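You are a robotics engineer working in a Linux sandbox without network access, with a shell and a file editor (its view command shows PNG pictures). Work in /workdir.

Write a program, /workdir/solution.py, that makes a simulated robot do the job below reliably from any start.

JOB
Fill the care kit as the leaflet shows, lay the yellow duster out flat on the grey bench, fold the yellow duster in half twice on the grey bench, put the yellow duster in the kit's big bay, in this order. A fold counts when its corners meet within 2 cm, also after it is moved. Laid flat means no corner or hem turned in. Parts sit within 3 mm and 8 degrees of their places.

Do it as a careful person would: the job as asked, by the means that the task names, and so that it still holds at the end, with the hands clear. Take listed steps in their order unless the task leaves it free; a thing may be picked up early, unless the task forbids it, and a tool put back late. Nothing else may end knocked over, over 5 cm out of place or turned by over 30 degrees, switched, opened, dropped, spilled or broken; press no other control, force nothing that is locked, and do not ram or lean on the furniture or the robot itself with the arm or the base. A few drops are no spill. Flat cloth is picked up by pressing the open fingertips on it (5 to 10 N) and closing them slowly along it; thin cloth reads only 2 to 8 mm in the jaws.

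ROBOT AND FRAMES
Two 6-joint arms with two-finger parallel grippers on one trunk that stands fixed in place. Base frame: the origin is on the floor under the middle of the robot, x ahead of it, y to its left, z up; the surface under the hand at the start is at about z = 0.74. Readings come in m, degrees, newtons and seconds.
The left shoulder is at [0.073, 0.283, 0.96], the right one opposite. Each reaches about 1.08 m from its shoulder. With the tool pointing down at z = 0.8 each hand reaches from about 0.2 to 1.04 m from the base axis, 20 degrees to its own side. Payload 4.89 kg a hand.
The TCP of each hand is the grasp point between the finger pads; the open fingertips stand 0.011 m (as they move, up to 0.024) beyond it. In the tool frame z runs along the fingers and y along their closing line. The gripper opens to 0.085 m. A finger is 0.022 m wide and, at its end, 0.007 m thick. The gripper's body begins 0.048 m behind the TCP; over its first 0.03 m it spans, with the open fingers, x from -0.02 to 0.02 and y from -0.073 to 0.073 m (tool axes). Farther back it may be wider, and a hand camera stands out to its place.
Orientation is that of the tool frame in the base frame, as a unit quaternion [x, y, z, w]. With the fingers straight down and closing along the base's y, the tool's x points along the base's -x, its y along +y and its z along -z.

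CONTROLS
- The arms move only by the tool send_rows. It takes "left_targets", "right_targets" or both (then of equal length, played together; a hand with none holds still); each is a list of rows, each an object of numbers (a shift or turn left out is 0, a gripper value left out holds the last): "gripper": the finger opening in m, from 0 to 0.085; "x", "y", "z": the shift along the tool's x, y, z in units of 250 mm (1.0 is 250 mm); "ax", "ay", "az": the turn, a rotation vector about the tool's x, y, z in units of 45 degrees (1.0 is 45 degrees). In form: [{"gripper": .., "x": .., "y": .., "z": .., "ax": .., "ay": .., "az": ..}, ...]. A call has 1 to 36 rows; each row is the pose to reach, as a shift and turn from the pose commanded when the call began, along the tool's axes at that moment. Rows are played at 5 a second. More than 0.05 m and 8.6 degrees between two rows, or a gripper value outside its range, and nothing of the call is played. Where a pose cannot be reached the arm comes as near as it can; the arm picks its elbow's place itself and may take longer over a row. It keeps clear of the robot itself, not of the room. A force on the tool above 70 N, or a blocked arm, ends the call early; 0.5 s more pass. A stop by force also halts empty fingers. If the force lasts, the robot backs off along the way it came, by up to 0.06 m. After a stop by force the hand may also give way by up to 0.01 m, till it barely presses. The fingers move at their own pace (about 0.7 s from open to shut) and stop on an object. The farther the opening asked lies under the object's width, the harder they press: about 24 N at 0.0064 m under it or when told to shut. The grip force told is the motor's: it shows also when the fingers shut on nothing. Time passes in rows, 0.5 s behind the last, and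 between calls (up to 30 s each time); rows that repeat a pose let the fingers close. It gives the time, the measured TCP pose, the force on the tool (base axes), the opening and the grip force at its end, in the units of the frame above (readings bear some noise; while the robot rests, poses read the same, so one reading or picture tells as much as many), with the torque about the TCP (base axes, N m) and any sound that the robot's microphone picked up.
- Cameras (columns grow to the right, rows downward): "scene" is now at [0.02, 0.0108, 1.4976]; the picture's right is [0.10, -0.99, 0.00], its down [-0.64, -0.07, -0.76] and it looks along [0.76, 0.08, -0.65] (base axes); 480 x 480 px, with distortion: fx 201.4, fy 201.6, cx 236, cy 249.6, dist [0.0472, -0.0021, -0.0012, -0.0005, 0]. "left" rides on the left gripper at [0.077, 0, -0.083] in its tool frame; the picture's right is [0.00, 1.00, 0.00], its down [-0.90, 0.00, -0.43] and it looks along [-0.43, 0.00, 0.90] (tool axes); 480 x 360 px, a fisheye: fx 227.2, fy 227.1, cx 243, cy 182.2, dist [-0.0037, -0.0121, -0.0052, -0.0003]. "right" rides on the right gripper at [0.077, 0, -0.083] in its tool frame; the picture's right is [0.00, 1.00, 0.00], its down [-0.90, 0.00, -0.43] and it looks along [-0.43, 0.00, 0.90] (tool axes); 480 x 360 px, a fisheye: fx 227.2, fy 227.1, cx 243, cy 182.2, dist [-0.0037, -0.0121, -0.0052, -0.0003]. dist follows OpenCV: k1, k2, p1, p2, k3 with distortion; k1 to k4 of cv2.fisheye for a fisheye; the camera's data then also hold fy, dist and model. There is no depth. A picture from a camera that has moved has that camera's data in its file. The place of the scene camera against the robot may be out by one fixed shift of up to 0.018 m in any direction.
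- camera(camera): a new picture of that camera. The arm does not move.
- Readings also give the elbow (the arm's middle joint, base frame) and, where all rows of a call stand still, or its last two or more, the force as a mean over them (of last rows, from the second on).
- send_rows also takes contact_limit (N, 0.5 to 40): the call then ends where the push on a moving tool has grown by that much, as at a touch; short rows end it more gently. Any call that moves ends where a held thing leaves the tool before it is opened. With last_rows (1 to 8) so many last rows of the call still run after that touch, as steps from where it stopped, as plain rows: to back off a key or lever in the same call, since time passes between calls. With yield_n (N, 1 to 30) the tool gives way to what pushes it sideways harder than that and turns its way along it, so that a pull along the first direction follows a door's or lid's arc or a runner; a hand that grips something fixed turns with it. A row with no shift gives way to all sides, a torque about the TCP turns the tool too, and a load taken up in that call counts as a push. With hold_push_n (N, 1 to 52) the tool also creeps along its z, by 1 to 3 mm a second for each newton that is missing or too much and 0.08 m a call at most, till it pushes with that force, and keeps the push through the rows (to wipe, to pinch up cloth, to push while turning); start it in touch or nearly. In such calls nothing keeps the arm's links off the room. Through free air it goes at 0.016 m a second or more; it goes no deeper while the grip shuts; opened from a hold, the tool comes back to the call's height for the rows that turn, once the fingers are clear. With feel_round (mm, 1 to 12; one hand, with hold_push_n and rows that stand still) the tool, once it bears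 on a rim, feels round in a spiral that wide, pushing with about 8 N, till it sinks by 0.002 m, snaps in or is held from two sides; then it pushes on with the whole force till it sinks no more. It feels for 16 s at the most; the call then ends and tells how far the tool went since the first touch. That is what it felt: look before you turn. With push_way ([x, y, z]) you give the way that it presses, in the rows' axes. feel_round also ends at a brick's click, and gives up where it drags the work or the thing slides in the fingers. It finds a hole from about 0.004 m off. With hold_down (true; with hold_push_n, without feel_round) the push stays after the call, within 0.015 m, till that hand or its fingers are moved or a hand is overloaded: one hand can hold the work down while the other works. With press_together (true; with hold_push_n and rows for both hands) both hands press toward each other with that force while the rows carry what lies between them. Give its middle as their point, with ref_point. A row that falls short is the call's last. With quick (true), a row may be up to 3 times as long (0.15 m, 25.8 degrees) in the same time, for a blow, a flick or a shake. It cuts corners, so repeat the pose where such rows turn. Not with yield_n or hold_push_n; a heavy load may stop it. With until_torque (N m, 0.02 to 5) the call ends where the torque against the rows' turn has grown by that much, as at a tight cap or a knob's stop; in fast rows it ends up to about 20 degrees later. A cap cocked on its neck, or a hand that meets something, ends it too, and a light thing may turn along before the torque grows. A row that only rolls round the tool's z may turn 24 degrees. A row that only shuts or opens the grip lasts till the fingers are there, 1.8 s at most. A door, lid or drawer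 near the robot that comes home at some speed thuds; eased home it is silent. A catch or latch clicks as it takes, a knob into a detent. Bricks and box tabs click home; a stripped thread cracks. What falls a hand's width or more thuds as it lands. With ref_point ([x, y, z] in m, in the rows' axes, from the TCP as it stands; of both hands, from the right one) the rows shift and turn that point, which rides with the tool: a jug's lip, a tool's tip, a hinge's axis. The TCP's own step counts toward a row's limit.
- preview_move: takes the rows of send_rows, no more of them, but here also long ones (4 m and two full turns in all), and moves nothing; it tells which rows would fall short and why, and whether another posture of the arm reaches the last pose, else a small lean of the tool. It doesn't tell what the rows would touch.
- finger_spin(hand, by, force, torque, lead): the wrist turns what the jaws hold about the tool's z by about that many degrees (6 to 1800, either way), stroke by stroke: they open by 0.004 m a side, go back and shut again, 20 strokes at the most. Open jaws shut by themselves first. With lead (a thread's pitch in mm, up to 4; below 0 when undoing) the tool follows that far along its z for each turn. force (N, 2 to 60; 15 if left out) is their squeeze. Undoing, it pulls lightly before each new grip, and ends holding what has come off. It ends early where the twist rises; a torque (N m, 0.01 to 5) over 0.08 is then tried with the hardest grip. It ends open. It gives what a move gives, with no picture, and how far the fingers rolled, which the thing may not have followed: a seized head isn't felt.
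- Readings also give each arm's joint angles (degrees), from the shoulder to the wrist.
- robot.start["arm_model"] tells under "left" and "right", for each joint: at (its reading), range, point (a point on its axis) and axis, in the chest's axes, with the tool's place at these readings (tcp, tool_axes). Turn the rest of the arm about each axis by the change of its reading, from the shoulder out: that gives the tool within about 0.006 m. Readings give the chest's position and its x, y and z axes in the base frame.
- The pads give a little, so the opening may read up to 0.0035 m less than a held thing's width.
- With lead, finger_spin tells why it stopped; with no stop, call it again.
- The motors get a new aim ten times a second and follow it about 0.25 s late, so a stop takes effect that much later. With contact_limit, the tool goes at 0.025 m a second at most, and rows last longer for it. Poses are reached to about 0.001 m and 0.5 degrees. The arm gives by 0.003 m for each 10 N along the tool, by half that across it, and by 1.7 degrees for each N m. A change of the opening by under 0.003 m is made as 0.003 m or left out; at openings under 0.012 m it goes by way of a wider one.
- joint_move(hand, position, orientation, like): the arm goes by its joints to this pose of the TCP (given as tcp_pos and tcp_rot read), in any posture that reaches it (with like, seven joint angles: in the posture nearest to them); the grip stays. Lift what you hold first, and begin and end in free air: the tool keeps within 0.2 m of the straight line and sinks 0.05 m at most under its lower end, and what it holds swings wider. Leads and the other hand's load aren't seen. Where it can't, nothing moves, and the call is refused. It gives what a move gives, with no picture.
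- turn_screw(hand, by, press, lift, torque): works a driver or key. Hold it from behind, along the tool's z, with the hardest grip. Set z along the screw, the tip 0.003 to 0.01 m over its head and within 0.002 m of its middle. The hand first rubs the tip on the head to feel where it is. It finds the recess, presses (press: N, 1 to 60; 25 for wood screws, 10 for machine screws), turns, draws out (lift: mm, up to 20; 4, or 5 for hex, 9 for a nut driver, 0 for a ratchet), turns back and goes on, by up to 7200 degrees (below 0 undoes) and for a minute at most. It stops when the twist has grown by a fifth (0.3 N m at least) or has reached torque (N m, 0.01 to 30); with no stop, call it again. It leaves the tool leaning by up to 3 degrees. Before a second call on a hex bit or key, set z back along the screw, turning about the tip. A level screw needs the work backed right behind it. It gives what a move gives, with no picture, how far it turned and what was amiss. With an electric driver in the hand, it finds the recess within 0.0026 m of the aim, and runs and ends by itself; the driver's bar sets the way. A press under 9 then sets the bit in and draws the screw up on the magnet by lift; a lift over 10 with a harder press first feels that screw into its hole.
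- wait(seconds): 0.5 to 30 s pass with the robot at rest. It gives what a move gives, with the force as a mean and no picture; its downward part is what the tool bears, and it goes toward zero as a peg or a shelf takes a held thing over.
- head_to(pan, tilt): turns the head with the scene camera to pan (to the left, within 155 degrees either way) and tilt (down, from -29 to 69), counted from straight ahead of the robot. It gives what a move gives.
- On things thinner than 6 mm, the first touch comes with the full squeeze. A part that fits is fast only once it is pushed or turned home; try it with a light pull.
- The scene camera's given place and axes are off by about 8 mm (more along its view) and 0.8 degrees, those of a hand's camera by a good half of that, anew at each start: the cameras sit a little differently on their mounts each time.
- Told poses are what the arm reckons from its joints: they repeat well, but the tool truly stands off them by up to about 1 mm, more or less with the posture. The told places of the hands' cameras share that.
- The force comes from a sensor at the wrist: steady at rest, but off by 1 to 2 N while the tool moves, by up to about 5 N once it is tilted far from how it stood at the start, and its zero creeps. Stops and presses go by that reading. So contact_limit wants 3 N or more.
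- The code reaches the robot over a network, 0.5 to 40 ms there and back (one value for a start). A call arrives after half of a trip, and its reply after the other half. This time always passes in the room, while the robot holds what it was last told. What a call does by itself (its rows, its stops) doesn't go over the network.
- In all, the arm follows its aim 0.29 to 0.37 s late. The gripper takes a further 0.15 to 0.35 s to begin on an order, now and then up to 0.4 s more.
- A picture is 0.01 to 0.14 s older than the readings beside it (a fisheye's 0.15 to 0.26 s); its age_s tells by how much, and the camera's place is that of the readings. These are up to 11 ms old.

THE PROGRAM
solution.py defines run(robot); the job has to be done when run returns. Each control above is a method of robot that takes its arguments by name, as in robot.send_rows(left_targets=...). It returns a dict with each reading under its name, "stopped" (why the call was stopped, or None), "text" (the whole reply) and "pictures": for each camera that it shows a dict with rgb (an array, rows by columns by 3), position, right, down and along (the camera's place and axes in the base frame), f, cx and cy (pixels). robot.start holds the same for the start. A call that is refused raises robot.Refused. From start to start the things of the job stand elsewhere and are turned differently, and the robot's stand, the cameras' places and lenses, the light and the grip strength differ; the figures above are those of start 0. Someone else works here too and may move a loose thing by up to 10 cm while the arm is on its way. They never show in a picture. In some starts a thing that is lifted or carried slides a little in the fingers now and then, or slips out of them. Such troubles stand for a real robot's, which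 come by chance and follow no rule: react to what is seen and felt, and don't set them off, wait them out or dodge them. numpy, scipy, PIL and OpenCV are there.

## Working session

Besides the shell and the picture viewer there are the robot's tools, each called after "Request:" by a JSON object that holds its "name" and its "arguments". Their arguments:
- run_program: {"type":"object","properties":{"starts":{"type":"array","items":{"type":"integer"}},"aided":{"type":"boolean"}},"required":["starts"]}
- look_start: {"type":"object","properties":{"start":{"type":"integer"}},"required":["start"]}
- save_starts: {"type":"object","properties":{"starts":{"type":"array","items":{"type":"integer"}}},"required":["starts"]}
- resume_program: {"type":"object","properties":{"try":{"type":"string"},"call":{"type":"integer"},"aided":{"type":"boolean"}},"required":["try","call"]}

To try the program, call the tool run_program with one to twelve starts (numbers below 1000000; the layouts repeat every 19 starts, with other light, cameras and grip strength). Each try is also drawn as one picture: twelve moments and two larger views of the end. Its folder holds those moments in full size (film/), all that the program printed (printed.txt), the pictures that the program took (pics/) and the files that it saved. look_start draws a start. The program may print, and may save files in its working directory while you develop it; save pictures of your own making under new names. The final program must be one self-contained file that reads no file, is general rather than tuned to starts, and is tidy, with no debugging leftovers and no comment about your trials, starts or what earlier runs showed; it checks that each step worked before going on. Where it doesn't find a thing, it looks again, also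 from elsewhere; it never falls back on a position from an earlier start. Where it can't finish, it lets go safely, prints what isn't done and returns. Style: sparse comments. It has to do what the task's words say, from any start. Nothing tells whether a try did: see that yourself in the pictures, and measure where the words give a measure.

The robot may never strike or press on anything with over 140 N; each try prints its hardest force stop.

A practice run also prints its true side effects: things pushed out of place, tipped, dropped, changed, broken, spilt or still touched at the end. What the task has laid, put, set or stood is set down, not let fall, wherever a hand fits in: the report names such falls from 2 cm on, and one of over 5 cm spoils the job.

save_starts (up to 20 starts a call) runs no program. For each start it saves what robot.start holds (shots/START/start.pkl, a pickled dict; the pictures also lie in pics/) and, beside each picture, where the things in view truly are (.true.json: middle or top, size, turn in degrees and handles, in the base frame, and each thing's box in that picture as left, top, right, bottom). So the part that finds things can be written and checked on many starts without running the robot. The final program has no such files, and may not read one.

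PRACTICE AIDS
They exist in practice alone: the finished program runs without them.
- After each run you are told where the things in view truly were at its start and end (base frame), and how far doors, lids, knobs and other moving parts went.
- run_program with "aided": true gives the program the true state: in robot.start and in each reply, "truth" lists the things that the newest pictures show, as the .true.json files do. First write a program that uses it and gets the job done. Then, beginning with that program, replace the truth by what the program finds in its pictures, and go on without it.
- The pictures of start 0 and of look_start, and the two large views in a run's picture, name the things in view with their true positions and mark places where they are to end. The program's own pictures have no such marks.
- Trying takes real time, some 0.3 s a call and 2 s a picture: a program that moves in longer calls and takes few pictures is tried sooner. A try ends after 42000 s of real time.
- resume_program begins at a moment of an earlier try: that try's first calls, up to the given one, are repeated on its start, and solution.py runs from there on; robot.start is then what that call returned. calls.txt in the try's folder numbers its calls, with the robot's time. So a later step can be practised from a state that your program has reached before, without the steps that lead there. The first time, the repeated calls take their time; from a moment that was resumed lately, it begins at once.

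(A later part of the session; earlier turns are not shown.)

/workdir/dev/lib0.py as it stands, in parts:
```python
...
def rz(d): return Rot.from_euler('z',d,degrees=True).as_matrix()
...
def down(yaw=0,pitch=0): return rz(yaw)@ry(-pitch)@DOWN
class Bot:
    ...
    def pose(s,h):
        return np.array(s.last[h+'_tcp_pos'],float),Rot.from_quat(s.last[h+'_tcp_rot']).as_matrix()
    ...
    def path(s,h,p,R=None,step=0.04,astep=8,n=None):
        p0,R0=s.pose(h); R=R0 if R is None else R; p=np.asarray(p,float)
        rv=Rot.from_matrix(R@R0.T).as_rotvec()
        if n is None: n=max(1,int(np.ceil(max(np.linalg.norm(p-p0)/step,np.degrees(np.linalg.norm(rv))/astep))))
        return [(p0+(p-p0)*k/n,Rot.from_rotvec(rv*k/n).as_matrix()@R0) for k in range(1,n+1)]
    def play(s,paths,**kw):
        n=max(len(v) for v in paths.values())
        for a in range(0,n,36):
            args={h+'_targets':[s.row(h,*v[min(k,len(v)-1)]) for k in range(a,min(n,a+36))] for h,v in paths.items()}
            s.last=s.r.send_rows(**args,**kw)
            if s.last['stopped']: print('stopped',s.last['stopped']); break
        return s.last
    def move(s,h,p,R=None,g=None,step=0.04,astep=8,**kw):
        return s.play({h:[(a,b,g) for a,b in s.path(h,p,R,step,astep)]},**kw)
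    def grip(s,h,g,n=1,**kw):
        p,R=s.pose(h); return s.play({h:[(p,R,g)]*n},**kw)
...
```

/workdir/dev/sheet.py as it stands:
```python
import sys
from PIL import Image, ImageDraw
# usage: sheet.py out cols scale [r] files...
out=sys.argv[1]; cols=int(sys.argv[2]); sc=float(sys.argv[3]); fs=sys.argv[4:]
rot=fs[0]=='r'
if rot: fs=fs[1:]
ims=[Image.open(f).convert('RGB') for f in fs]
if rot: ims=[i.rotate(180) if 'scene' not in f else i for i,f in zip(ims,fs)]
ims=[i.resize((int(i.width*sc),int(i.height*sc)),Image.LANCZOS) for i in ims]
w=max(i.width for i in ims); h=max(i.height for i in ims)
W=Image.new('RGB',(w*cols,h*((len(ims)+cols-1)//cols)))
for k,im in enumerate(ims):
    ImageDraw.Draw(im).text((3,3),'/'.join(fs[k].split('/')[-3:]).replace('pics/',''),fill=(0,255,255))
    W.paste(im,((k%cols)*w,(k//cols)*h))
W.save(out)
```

View /workdir/dev/a.png

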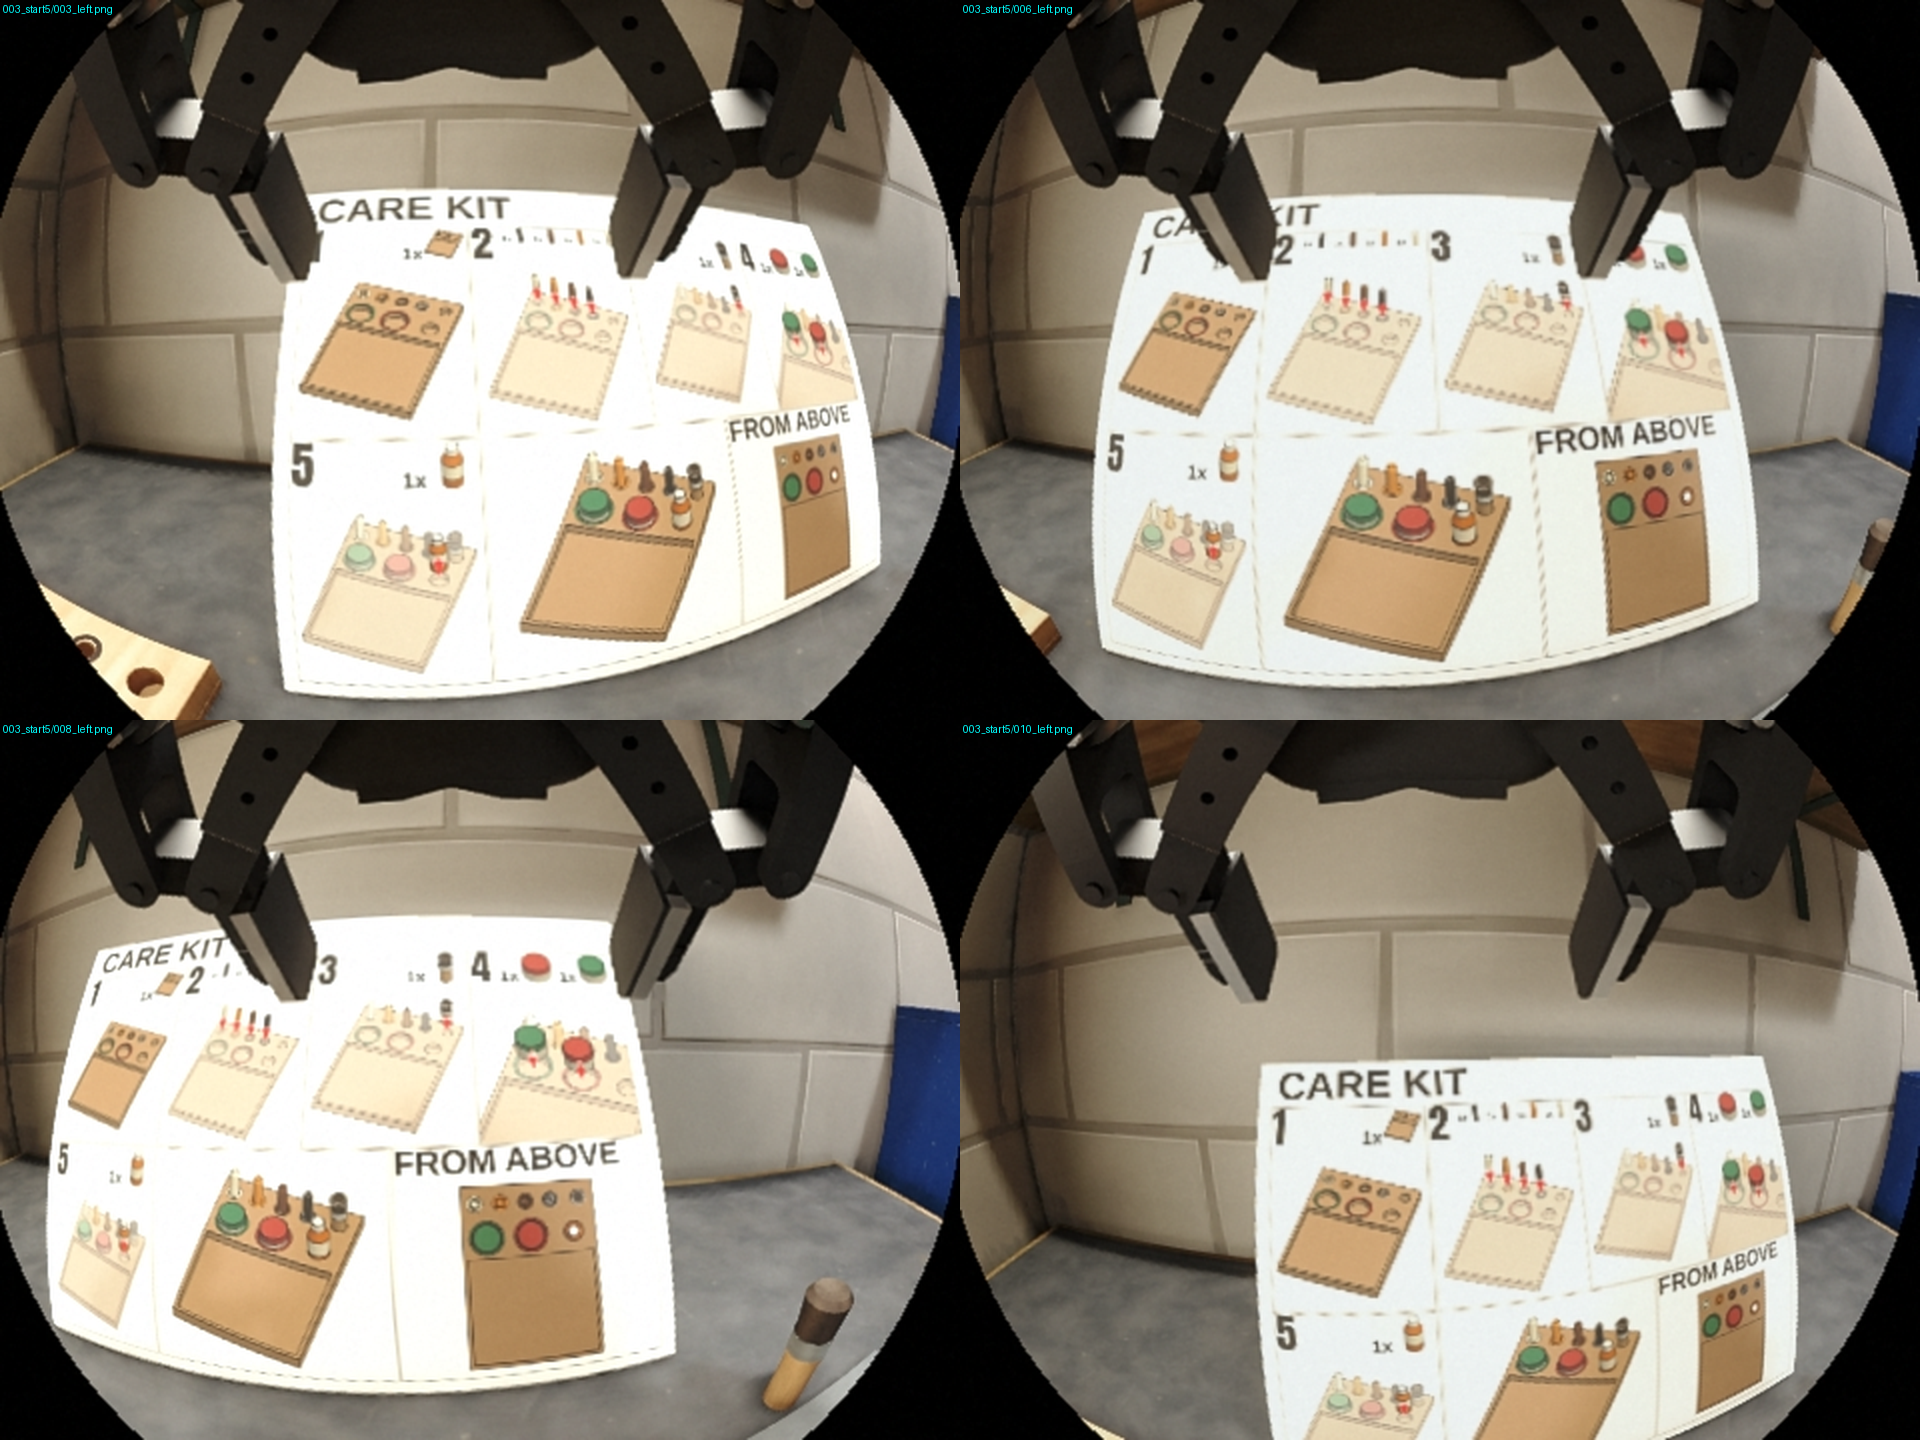

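View /workdir/dev/b.png

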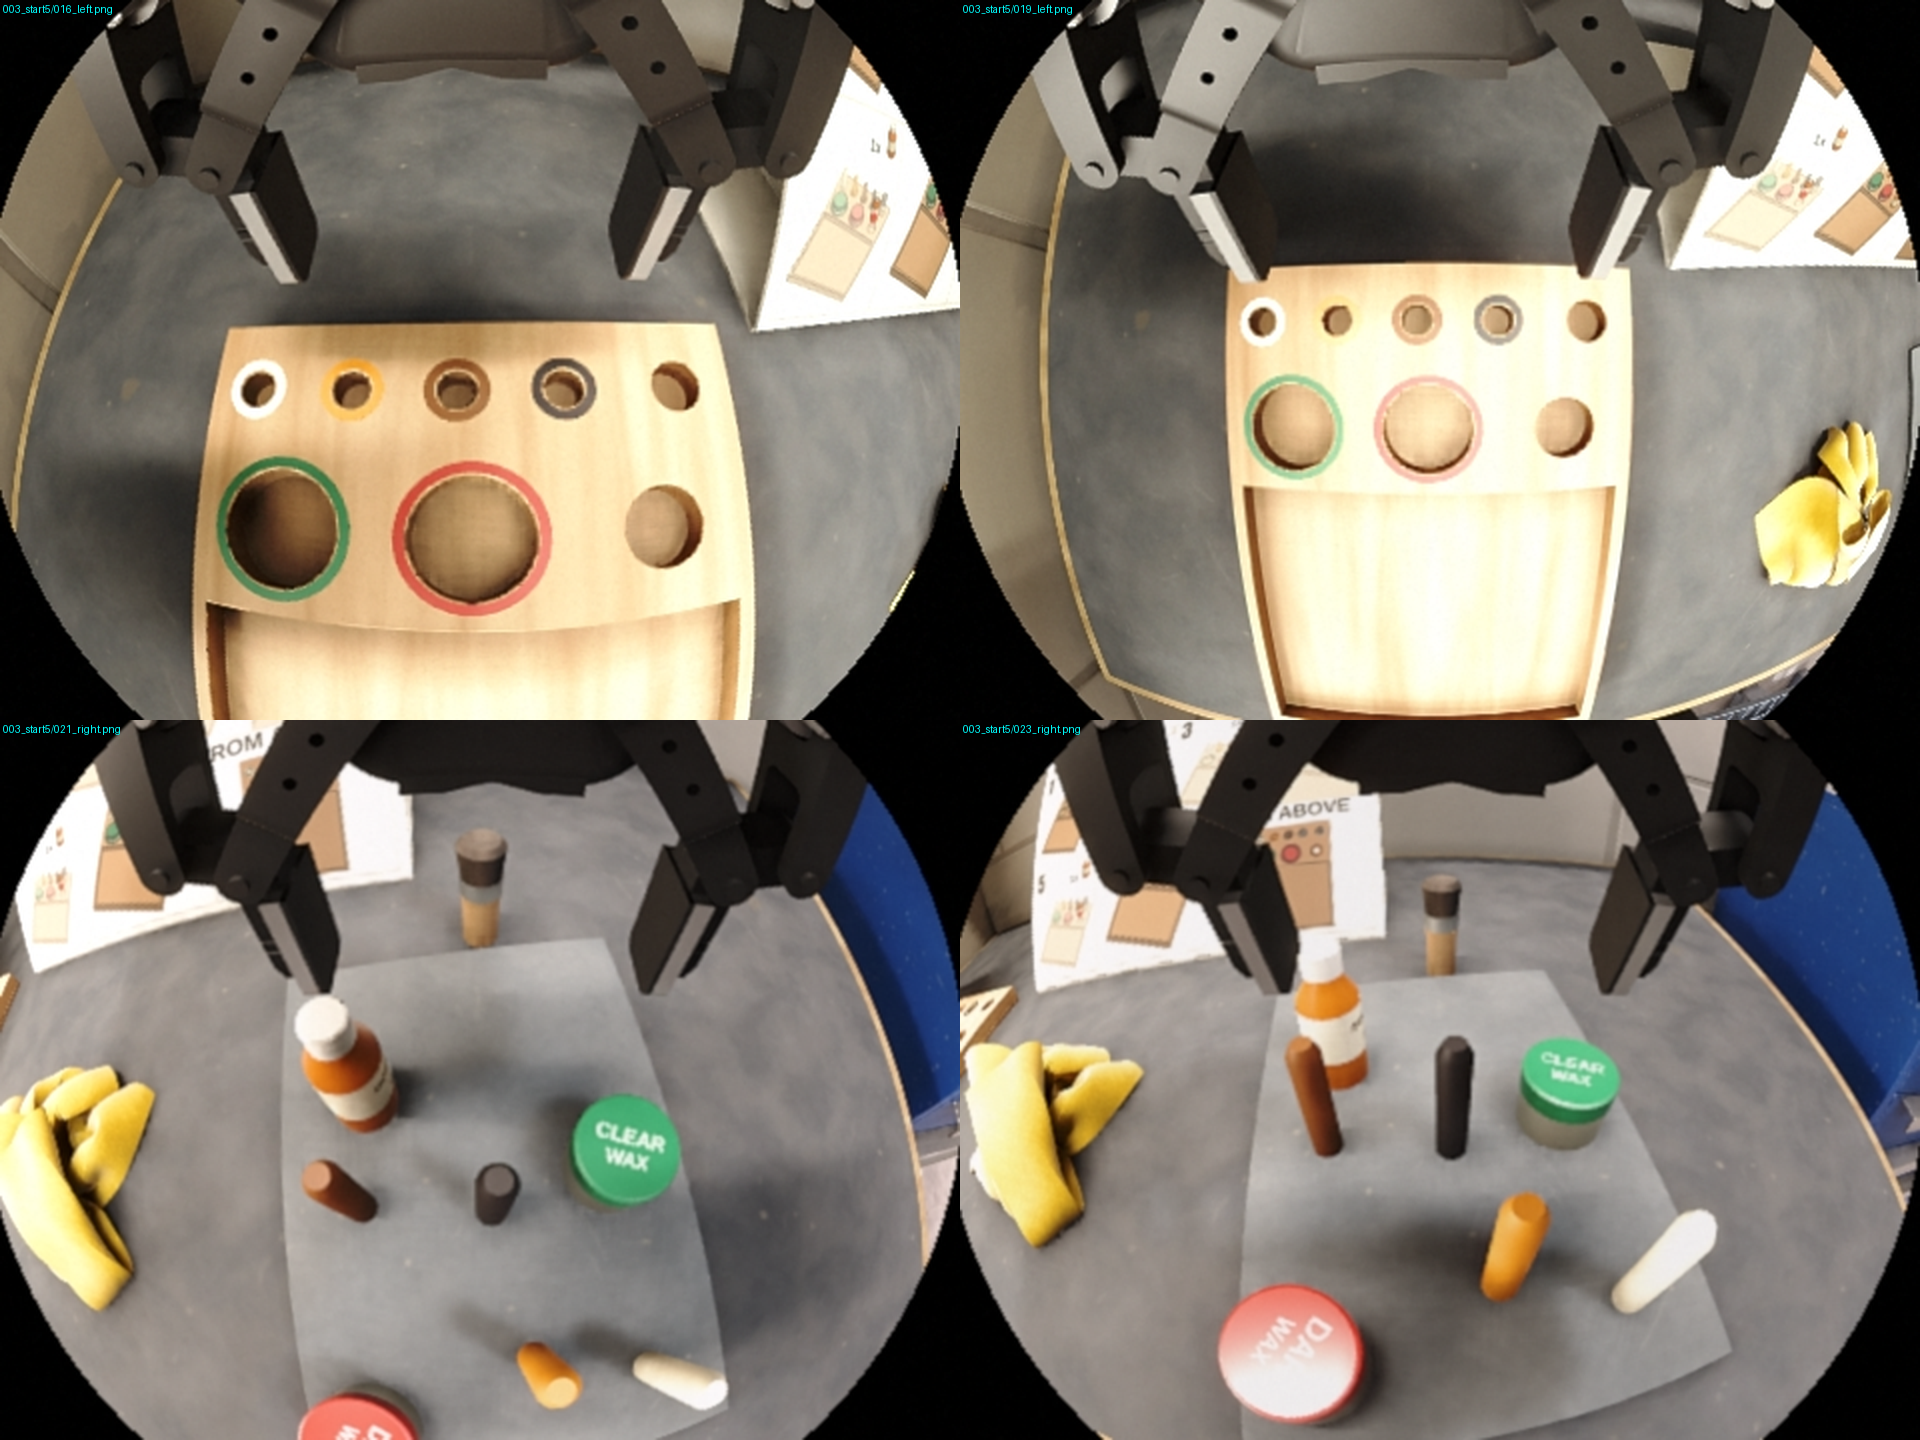

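```bash
cd /workdir; cat >> dev/lib0.py <<'E'

class Cam:
    def __init__(s,p):
        s.rgb=np.asarray(p['rgb']) if 'rgb' in p else None
        s.pos=np.array(p['position'],float)
        R=np.array([p['right'],p['down'],p['along']],float).T
        u,_,v=np.linalg.svd(R); s.R=u@v
        s.fx,s.fy,s.cx,s.cy=p['f'],p.get('fy',p['f']),p['cx'],p['cy']
        s.k=np.array(p['dist'],float); s.fish=p['model']=='fisheye'
    def project(s,P):
        q=(np.asarray(P,float)-s.pos)@s.R
        x,y,z=q[...,0],q[...,1],q[...,2]; k=s.k
        if s.fish:
            r=np.hypot(x,y)+1e-12; t=np.arctan2(r,z); t=np.minimum(t,1.6); t2=t*t
            m=t*(1+t2*(k[0]+t2*(k[1]+t2*(k[2]+t2*k[3]))))/r
            a,b=x*m,y*m
        else:
            z=np.maximum(z,1e-3); x,y=x/z,y/z; r2=np.minimum(x*x+y*y,9)
            m=1+r2*(k[0]+r2*(k[1]+r2*k[4]))
            a=x*m+2*k[2]*x*y+k[3]*(r2+2*x*x); b=y*m+k[2]*(r2+2*y*y)+2*k[3]*x*y
        return np.stack([s.fx*a+s.cx,s.fy*b+s.cy],-1)
    def rays(s,uv):
        uv=np.asarray(uv,float); a=(uv[...,0]-s.cx)/s.fx; b=(uv[...,1]-s.cy)/s.fy; k=s.k
        if s.fish:
            d=np.hypot(a,b)+1e-12; t=d.copy()
            for _ in range(8):
                t2=t*t; t=np.minimum(d/(1+t2*(k[0]+t2*(k[1]+t2*(k[2]+t2*k[3])))),1.6)
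            q=np.stack([np.sin(t)*a/d,np.sin(t)*b/d,np.cos(t)],-1)
        else:
            x,y=a.copy(),b.copy()
            for _ in range(10):
                r2=x*x+y*y; m=1+r2*(k[0]+r2*(k[1]+r2*k[4]))
                x,y=(a-2*k[2]*x*y-k[3]*(r2+2*x*x))/m,(b-k[2]*(r2+2*y*y)-2*k[3]*x*y)/m
            q=np.stack([x,y,np.ones_like(x)],-1); q/=np.linalg.norm(q,axis=-1,keepdims=True)
        return q@s.R.T
    def hit(s,uv,z):
        d=s.rays(uv); return s.pos+d*((z-s.pos[2])/d[...,2])[...,None]
    def ortho(s,x0,x1,y0,y1,z,res=0.001,img=None):
        xs=np.arange(x1,x0,-res); ys=np.arange(y1,y0,-res)
        P=np.stack(np.broadcast_arrays(xs[:,None],ys[None,:],z),-1)
        uv=s.project(P).astype(np.float32)
        return cv2.remap(s.rgb if img is None else img,uv[...,0],uv[...,1],cv2.INTER_LINEAR)
def load(f):
    import json
    from PIL import Image
    f=f.replace('.png','')
    p=json.load(open(f+'.json')); p['rgb']=np.array(Image.open(f+'.png').convert('RGB')); return Cam(p)
def save(f,im): cv2.imwrite(f,im[...,::-1] if im.ndim==3 else im)
E
cat > dev/t.py <<'E'
import sys; sys.path.insert(0,'/workdir/dev')
from lib0 import *
o=[]
for n in ['016','019']:
    c=load(f'runs/003_start5/pics/{n}_left')
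    im=c.ortho(0.555-0.02,0.555+0.18,0.385-0.14,0.385+0.14,0.762,0.0003)
    for k in range(-14,15,2):
        u=int((0.14-k*0.01)/0.0003); cv2.line(im,(u,0),(u,im.shape[0]),(0,0,255),1); cv2.putText(im,str(k),(u,12),0,0.4,(255,0,0))
    for k in range(-2,18,2):
        u=int((0.18-k*0.01)/0.0003); cv2.line(im,(0,u),(im.shape[1],u),(0,0,255),1); cv2.putText(im,str(k),(0,u),0,0.4,(255,0,0))
    o.append(im)
save('dev/a.png',np.hstack(o))
E
python3 dev/t.py
```

```text
(no output)
```

View /workdir/dev/a.png

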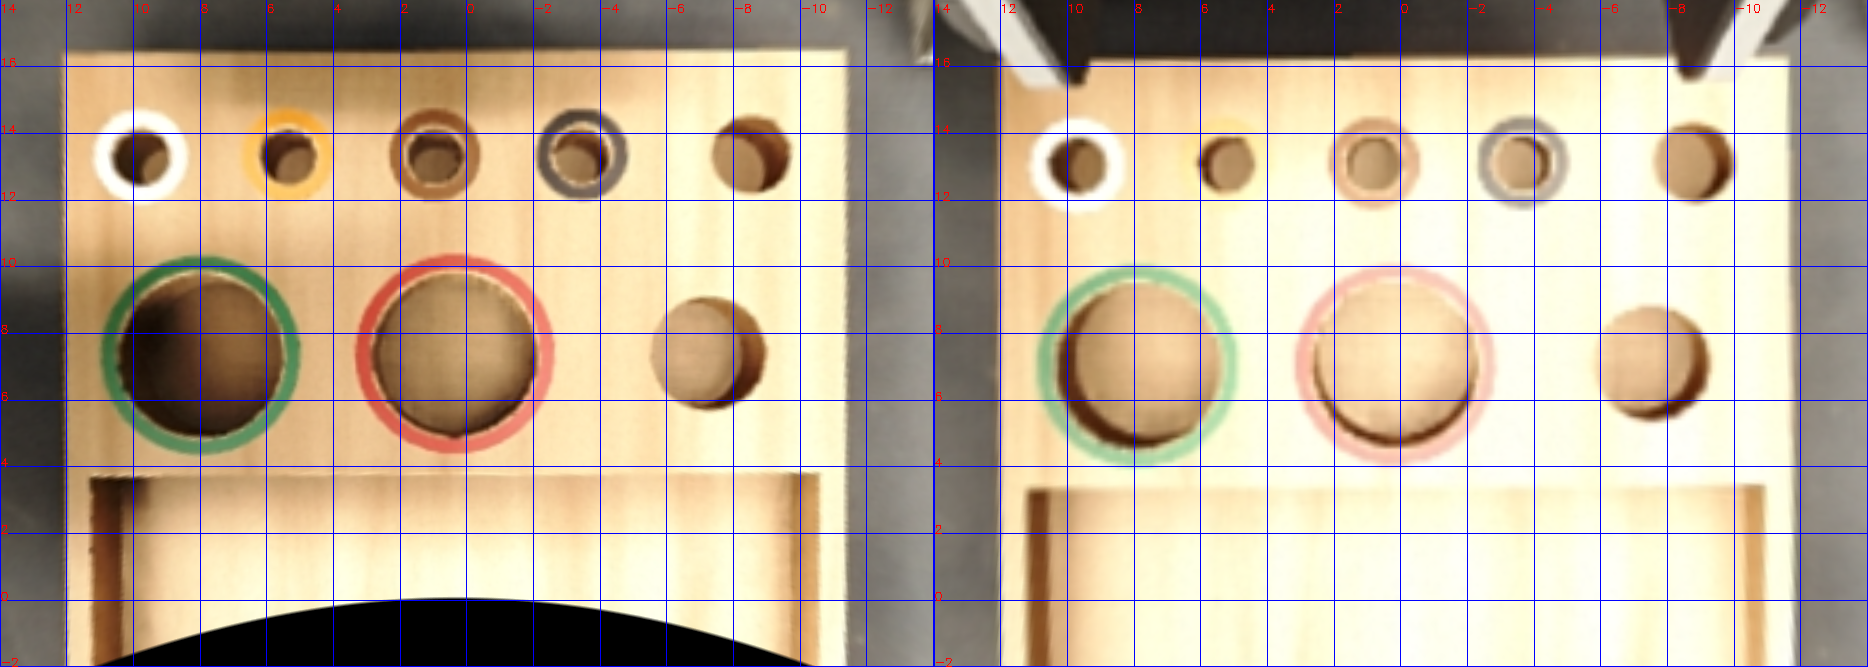

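```bash
cd /workdir; cat >> dev/lib0.py <<'E'
def thing(b,n):
    for t in b.last.get('truth') or []:
        if t['name']==n: return t
def snap(b,c='scene'):
    r=b.r.camera(camera=c); tr=r.get('truth') or []
    if isinstance(tr,dict): tr=tr['things']
    for t in tr:
        if t['name']=='yellow duster':
            print(c,'t',r.get('time'),t['own_corners'],t['lies_open'],t['top_z']); return t
def brief(r,h):
    print(' ',h,r['time'],r[h+'_tcp_pos'],'F',r[h+'_contact_force'],'w',r[h+'_gripper_width'],r[h+'_finger_force'],r['stopped'])
E
cat > solution.py <<'E'
import sys,os,time,pickle
sys.path.insert(0,'/workdir/dev')
from lib0 import *
def run(robot):
    b=Bot(robot)
    t0=time.time()
    d=snap(b); c=np.array(d['own_corners'][2])
    b.move('left',c+[0,0,0.1],down(),0.05); snap(b,'left')
    brief(b.move('left',c+[0,0,-0.005]),'left'); snap(b,'left')
    brief(b.grip('left',0.0),'left'); snap(b,'left')
    print(time.time()-t0)
    brief(b.move('left',[0.5,0.05,1.0]),'left'); snap(b)
    brief(b.move('left',[0.5,0.05,1.22]),'left'); snap(b)
    print(time.time()-t0)
    b.move('right',[0.5,-0.25,1.0],rz(90)@down(0,60)); snap(b,'right'); snap(b)
    b.last=robot.wait(seconds=2); snap(b,'right')
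    print(time.time()-t0)
    b.move('left',[0.5,0.05,1.22],down(60)); snap(b,'right')
    b.move('left',[0.5,0.05,1.22],down(-60)); snap(b,'right')
    b.move('right',[0.5,-0.35,1.1],down())
    b.move('left',[0.62,0.05,1.12],down(0))
    b.move('left',[0.40,0.05,0.8],down(0),step=0.03); snap(b)
    b.grip('left',0.04)
    b.move('left',[0.50,0.05,1.05],down(0)); snap(b,'left')
    print(time.time()-t0)
E
```

```text
(no output)
```

Request:
{"name": "run_program", "arguments": {"starts": [5], "aided": true}}

```text
start 5: the program ran to its end; ended at 34 s after 27 calls; force stops 0; side effects: none; picture: runs/004_start5/film.png
truly, at the start (base frame, m): green wax tin middle [0.552, -0.305, 0.766], turned -106.0 degrees; red wax tin middle [0.419, -0.189, 0.766], turned 151.0 degrees; oil bottle middle [0.587, -0.181, 0.79], turned 21.0 degrees; cream filler stick middle [0.447, -0.321, 0.783], turned -81.0 degrees; orange filler stick middle [0.459, -0.265, 0.783], turned -81.0 degrees; brown filler stick middle [0.532, -0.183, 0.783], turned -81.0 degrees; black filler stick middle [0.531, -0.245, 0.783], turned -81.0 degrees; round wax brush middle [0.71, -0.241, 0.78], turned -5.0 degrees; yellow duster middle [0.524, 0.035, 0.764], its own corners [[0.578, 0.054, 0.741], [0.593, -0.029, 0.741], [0.506, 0.065, 0.807], [0.545, 0.136, 0.741]], 20% lying open; grey bench top [0.695, 0.06, 0.74], turned -90.0 degrees; kit's big bay top [0.494, 0.385, 0.746], turned -90.0 degrees; polish parts board middle [0.541, -0.244, 0.744], turned -81.0 degrees; care kit tray middle [0.555, 0.385, 0.751], turned -90.0 degrees; care kit leaflet middle [0.842, 0.028, 0.873], turned -84.0 degrees
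truly, at the end (base frame, m): green wax tin middle [0.552, -0.305, 0.766], turned -106.0 degrees; red wax tin middle [0.419, -0.189, 0.766], turned 151.0 degrees; oil bottle middle [0.587, -0.181, 0.79], turned 21.0 degrees; cream filler stick middle [0.447, -0.321, 0.783], turned -81.0 degrees; orange filler stick middle [0.459, -0.265, 0.783], turned -81.0 degrees; brown filler stick middle [0.532, -0.183, 0.783], turned -81.0 degrees; black filler stick middle [0.531, -0.245, 0.783], turned -81.0 degrees; round wax brush middle [0.71, -0.241, 0.78], turned -5.0 degrees; yellow duster middle [0.523, 0.038, 0.76], its own corners [[0.578, 0.054, 0.741], [0.594, -0.028, 0.741], [0.502, 0.077, 0.768], [0.543, 0.139, 0.741]], 20% lying open; grey bench top [0.695, 0.06, 0.74], turned -90.0 degrees; kit's big bay top [0.494, 0.385, 0.746], turned -90.0 degrees; polish parts board middle [0.541, -0.244, 0.744], turned -81.0 degrees; care kit leaflet middle [0.842, 0.028, 0.873], turned -84.0 degrees
scene t None [[0.578, 0.054, 0.741], [0.593, -0.029, 0.741], [0.506, 0.065, 0.807], [0.545, 0.136, 0.741]] 0.2 0.821
left t None [[0.578, 0.054, 0.741], [0.593, -0.029, 0.741], [0.506, 0.065, 0.807], [0.545, 0.136, 0.741]] 0.2 0.821
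  left 3.2 [0.5051, 0.0648, 0.8015] F [0.2, 0.0, 0.1] w 0.0504 0.1 None
left t None [[0.578, 0.054, 0.741], [0.594, -0.028, 0.741], [0.501, 0.062, 0.783], [0.545, 0.136, 0.741]] 0.2 0.812
  left 5.1 [0.5052, 0.0648, 0.8016] F [0.2, -0.1, 0.2] w 0.0 18.2 None
left t None [[0.578, 0.054, 0.741], [0.594, -0.027, 0.741], [0.505, 0.078, 0.763], [0.543, 0.139, 0.741]] 0.2 0.82
20.196489095687866
  left 6.8 [0.5011, 0.0496, 1.0008] F [0.1, -0.1, -0.3] w 0.0 18.1 None
scene t None [[0.578, 0.054, 0.741], [0.594, -0.028, 0.741], [0.502, 0.077, 0.768], [0.543, 0.139, 0.741]] 0.2 0.818
  left 8.7 [0.5008, 0.0497, 1.2192] F [0.0, -0.1, -0.5] w 0.0 18.3 None
scene t None [[0.578, 0.054, 0.741], [0.594, -0.028, 0.741], [0.502, 0.077, 0.768], [0.543, 0.139, 0.741]] 0.2 0.818
29.67102336883545
right t None [[0.578, 0.054, 0.741], [0.594, -0.028, 0.741], [0.502, 0.077, 0.768], [0.543, 0.139, 0.741]] 0.2 0.818
scene t None [[0.578, 0.054, 0.741], [0.594, -0.028, 0.741], [0.502, 0.077, 0.768], [0.543, 0.139, 0.741]] 0.2 0.818
right t None [[0.578, 0.054, 0.741], [0.594, -0.028, 0.741], [0.502, 0.077, 0.768], [0.543, 0.139, 0.741]] 0.2 0.818
37.9300856590271
right t None [[0.578, 0.054, 0.741], [0.594, -0.028, 0.741], [0.502, 0.077, 0.768], [0.543, 0.139, 0.741]] 0.2 0.818
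right t None [[0.578, 0.054, 0.741], [0.594, -0.028, 0.741], [0.502, 0.077, 0.768], [0.543, 0.139, 0.741]] 0.2 0.818
scene t None [[0.578, 0.054, 0.741], [0.594, -0.028, 0.741], [0.502, 0.077, 0.768], [0.543, 0.139, 0.741]] 0.2 0.818
left t None [[0.578, 0.054, 0.741], [0.594, -0.028, 0.741], [0.502, 0.077, 0.768], [0.543, 0.139, 0.741]] 0.2 0.818
61.10691046714783
```

```bash
cd /workdir; P=runs/004_start5/pics; ls $P | grep png | tr '\n' ' '; python3 dev/sheet.py dev/a.png 3 1.3 r $(ls $P/*left.png | sed -n 2,4p)
```

```text
000_left.png 000_right.png 000_scene.png 001_scene.png 003_left.png 005_left.png 008_left.png 010_scene.png 012_scene.png 014_right.png 015_scene.png 017_right.png 019_right.png 022_right.png 027_scene.png 030_left.png 
```

View /workdir/dev/a.png

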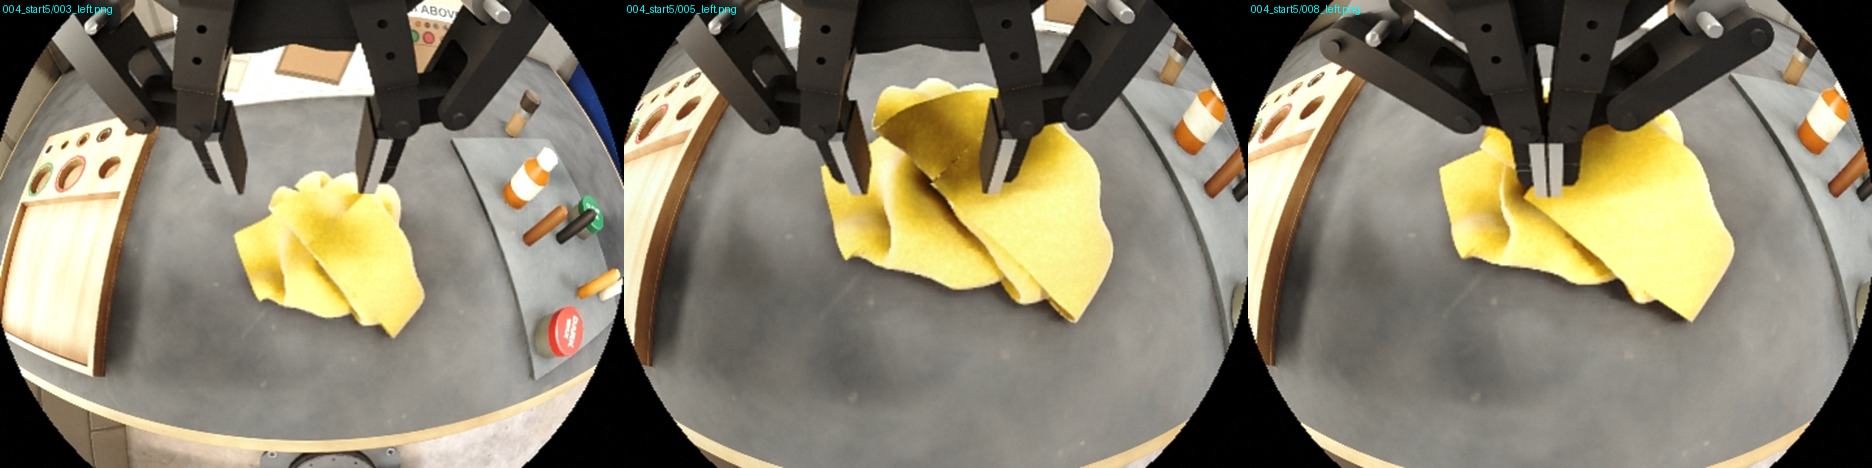

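```bash
cd /workdir; cat >> dev/lib0.py <<'E'
def pinch(b,h,xy,yaw,w=0.04,z=0.74,push=7,top=0.06):
    R=down(yaw)
    b.move(h,[xy[0],xy[1],z+0.024+top],R,w)
    b.move(h,[xy[0],xy[1],z+0.024+0.008],R,w,step=0.02)
    r=b.move(h,[xy[0],xy[1],z+0.01],R,w,step=0.004,contact_limit=4); brief(r,h)
    p,R=b.pose(h)
    r=b.play({h:[(p,R,g) for g in [w,w]+list(np.linspace(w,0,9)[1:])+[0]]},hold_push_n=push); brief(r,h); print(r['text'][:200])
    return r
E
cat > solution.py <<'E'
import sys,os,time,pickle
sys.path.insert(0,'/workdir/dev')
from lib0 import *
def run(robot):
    b=Bot(robot)
    t0=time.time()
    d=snap(b); c=np.array(d['own_corners'][3])
    m=np.array(d['centre']); u=(m-c)[:2]; u/=np.linalg.norm(u)
    pinch(b,'left',c[:2]+u*0.012,0); snap(b,'left')
    print(time.time()-t0)
    p,R=b.pose('left')
    brief(b.move('left',p+[0,0,0.05]),'left'); snap(b,'left')
    brief(b.move('left',[0.5,0.05,1.0]),'left'); snap(b)
    brief(b.move('left',[0.5,0.05,1.22]),'left'); snap(b)
    print(time.time()-t0)
    b.move('right',[0.5,-0.3,1.0],rz(90)@down(0,60)); snap(b,'right'); snap(b)
    b.last=robot.wait(seconds=2); snap(b,'right')
    print(time.time()-t0)
    b.move('left',[0.5,0.05,1.22],down(60)); snap(b,'right')
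    b.move('left',[0.5,0.05,1.22],down(-60)); snap(b,'right')
    b.move('right',[0.5,-0.35,1.1],down())
    b.move('left',[0.66,0.05,1.12],down(0))
    b.move('left',[0.38,0.05,0.8],down(0),step=0.03); snap(b)
    b.grip('left',0.04)
    b.move('left',[0.50,0.05,1.05],down(0)); snap(b,'left')
    print(time.time()-t0)
E
```

```text
(no output)
```

Request:
{"name": "run_program", "arguments": {"starts": [5], "aided": true}}

```text
start 5: the program ran to its end; ended at 44 s after 28 calls; force stops 0; side effects: none; picture: runs/005_start5/film.png
truly, at the start (base frame, m): green wax tin middle [0.552, -0.305, 0.766], turned -106.0 degrees; red wax tin middle [0.419, -0.189, 0.766], turned 151.0 degrees; oil bottle middle [0.587, -0.181, 0.79], turned 21.0 degrees; cream filler stick middle [0.447, -0.321, 0.783], turned -81.0 degrees; orange filler stick middle [0.459, -0.265, 0.783], turned -81.0 degrees; brown filler stick middle [0.532, -0.183, 0.783], turned -81.0 degrees; black filler stick middle [0.531, -0.245, 0.783], turned -81.0 degrees; round wax brush middle [0.71, -0.241, 0.78], turned -5.0 degrees; yellow duster middle [0.524, 0.035, 0.764], its own corners [[0.578, 0.054, 0.741], [0.593, -0.029, 0.741], [0.506, 0.065, 0.807], [0.545, 0.136, 0.741]], 20% lying open; grey bench top [0.695, 0.06, 0.74], turned -90.0 degrees; kit's big bay top [0.494, 0.385, 0.746], turned -90.0 degrees; polish parts board middle [0.541, -0.244, 0.744], turned -81.0 degrees; care kit tray middle [0.555, 0.385, 0.751], turned -90.0 degrees; care kit leaflet middle [0.842, 0.028, 0.873], turned -84.0 degrees
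truly, at the end (base frame, m): green wax tin middle [0.552, -0.305, 0.766], turned -106.0 degrees; red wax tin middle [0.419, -0.189, 0.766], turned 151.0 degrees; oil bottle middle [0.587, -0.181, 0.79], turned 21.0 degrees; cream filler stick middle [0.447, -0.321, 0.783], turned -81.0 degrees; orange filler stick middle [0.459, -0.265, 0.783], turned -81.0 degrees; brown filler stick middle [0.532, -0.183, 0.783], turned -81.0 degrees; black filler stick middle [0.531, -0.245, 0.783], turned -81.0 degrees; round wax brush middle [0.71, -0.241, 0.78], turned -5.0 degrees; yellow duster middle [0.539, 0.024, 0.752], its own corners [[0.525, 0.066, 0.743], [0.564, 0.016, 0.743], [0.644, 0.024, 0.751], [0.356, 0.06, 0.741]], 37% lying open; grey bench top [0.695, 0.06, 0.74], turned -90.0 degrees; kit's big bay top [0.494, 0.385, 0.746], turned -90.0 degrees; polish parts board middle [0.541, -0.244, 0.744], turned -81.0 degrees; care kit leaflet middle [0.842, 0.028, 0.873], turned -84.0 degrees
scene t None [[0.578, 0.054, 0.741], [0.593, -0.029, 0.741], [0.506, 0.065, 0.807], [0.545, 0.136, 0.741]] 0.2 0.821
stopped stopped in row 5 (left hand): the force on the tool changed by as much as was asked; the commanded pose now lies on the row's line, as far along as the tool got
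  left 4.8 [0.543, 0.124, 0.7642] F [-0.3, 0.1, 2.0] w 0.0404 0.3 stopped in row 5 (left hand): the force on the tool changed by as much as was asked; the commanded pose now lies on the row's line, as far along as the tool got
  left 14.1 [0.5433, 0.1238, 0.7658] F [-1.0, -1.9, 7.5] w 0.0036 3.4 None
time: 14.1
left_tcp_pos: [0.5433, 0.1238, 0.7658]
left_tcp_rot: [0.003, 1.0, -0.002, 0.003]
left_contact_force: [-1.0, -1.9, 7.5]
left_mean force: [-0.8, -1.84, 7.34]
left_moment: [-0.06, -0.02, -0.01
left t None [[0.578, 0.054, 0.741], [0.593, -0.028, 0.741], [0.509, 0.074, 0.794], [0.544, 0.124, 0.741]] 0.2 0.809
45.85175848007202
  left 15.2 [0.5428, 0.124, 0.8138] F [-0.2, -0.3, -0.4] w 0.0029 2.7 None
left t None [[0.578, 0.054, 0.741], [0.593, -0.028, 0.741], [0.508, 0.073, 0.797], [0.544, 0.125, 0.789]] 0.2 0.808
  left 17.1 [0.5001, 0.0502, 1.0006] F [0.1, -0.2, -0.5] w 0.0029 3.3 None
scene t None [[0.571, 0.089, 0.741], [0.593, -0.016, 0.741], [0.56, -0.05, 0.806], [0.502, 0.051, 0.976]] 0.17 0.989
  left 18.9 [0.4998, 0.0504, 1.2195] F [-0.3, 0.1, -0.3] w 0.0029 2.5 None
scene t None [[0.491, 0.106, 0.932], [0.475, 0.004, 0.791], [0.51, 0.001, 0.921], [0.501, 0.051, 1.195]] 0.14 1.208
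67.08714509010315
right t None [[0.482, 0.108, 0.93], [0.486, 0.004, 0.79], [0.53, 0.02, 0.918], [0.501, 0.051, 1.195]] 0.14 1.208
scene t None [[0.482, 0.108, 0.93], [0.486, 0.004, 0.79], [0.53, 0.021, 0.918], [0.501, 0.051, 1.195]] 0.14 1.208
right t None [[0.482, 0.108, 0.93], [0.486, 0.003, 0.79], [0.527, 0.018, 0.918], [0.501, 0.051, 1.195]] 0.14 1.208
87.31049704551697
right t None [[0.44, 0.047, 0.928], [0.534, 0.025, 0.791], [0.538, 0.066, 0.919], [0.5, 0.051, 1.196]] 0.14 1.209
right t None [[0.542, 0.085, 0.929], [0.453, 0.046, 0.789], [0.482, 0.016, 0.917], [0.502, 0.048, 1.195]] 0.14 1.208
scene t None [[0.525, 0.066, 0.743], [0.564, 0.016, 0.743], [0.644, 0.025, 0.752], [0.381, 0.05, 0.775]] 0.35 0.788
left t None [[0.525, 0.066, 0.743], [0.564, 0.016, 0.743], [0.644, 0.024, 0.751], [0.356, 0.06, 0.741]] 0.37 0.784
155.07037210464478
```

```bash
cd /workdir; P=runs/005_start5/pics; ls $P | grep png | tr '\n' ' '; python3 dev/sheet.py dev/a.png 4 1 r $(ls $P/*.png | sed -n 5,20p)
```

```text
000_left.png 000_right.png 000_scene.png 001_scene.png 007_left.png 009_left.png 011_scene.png 013_scene.png 015_right.png 016_scene.png 018_right.png 020_right.png 023_right.png 028_scene.png 031_left.png 
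```

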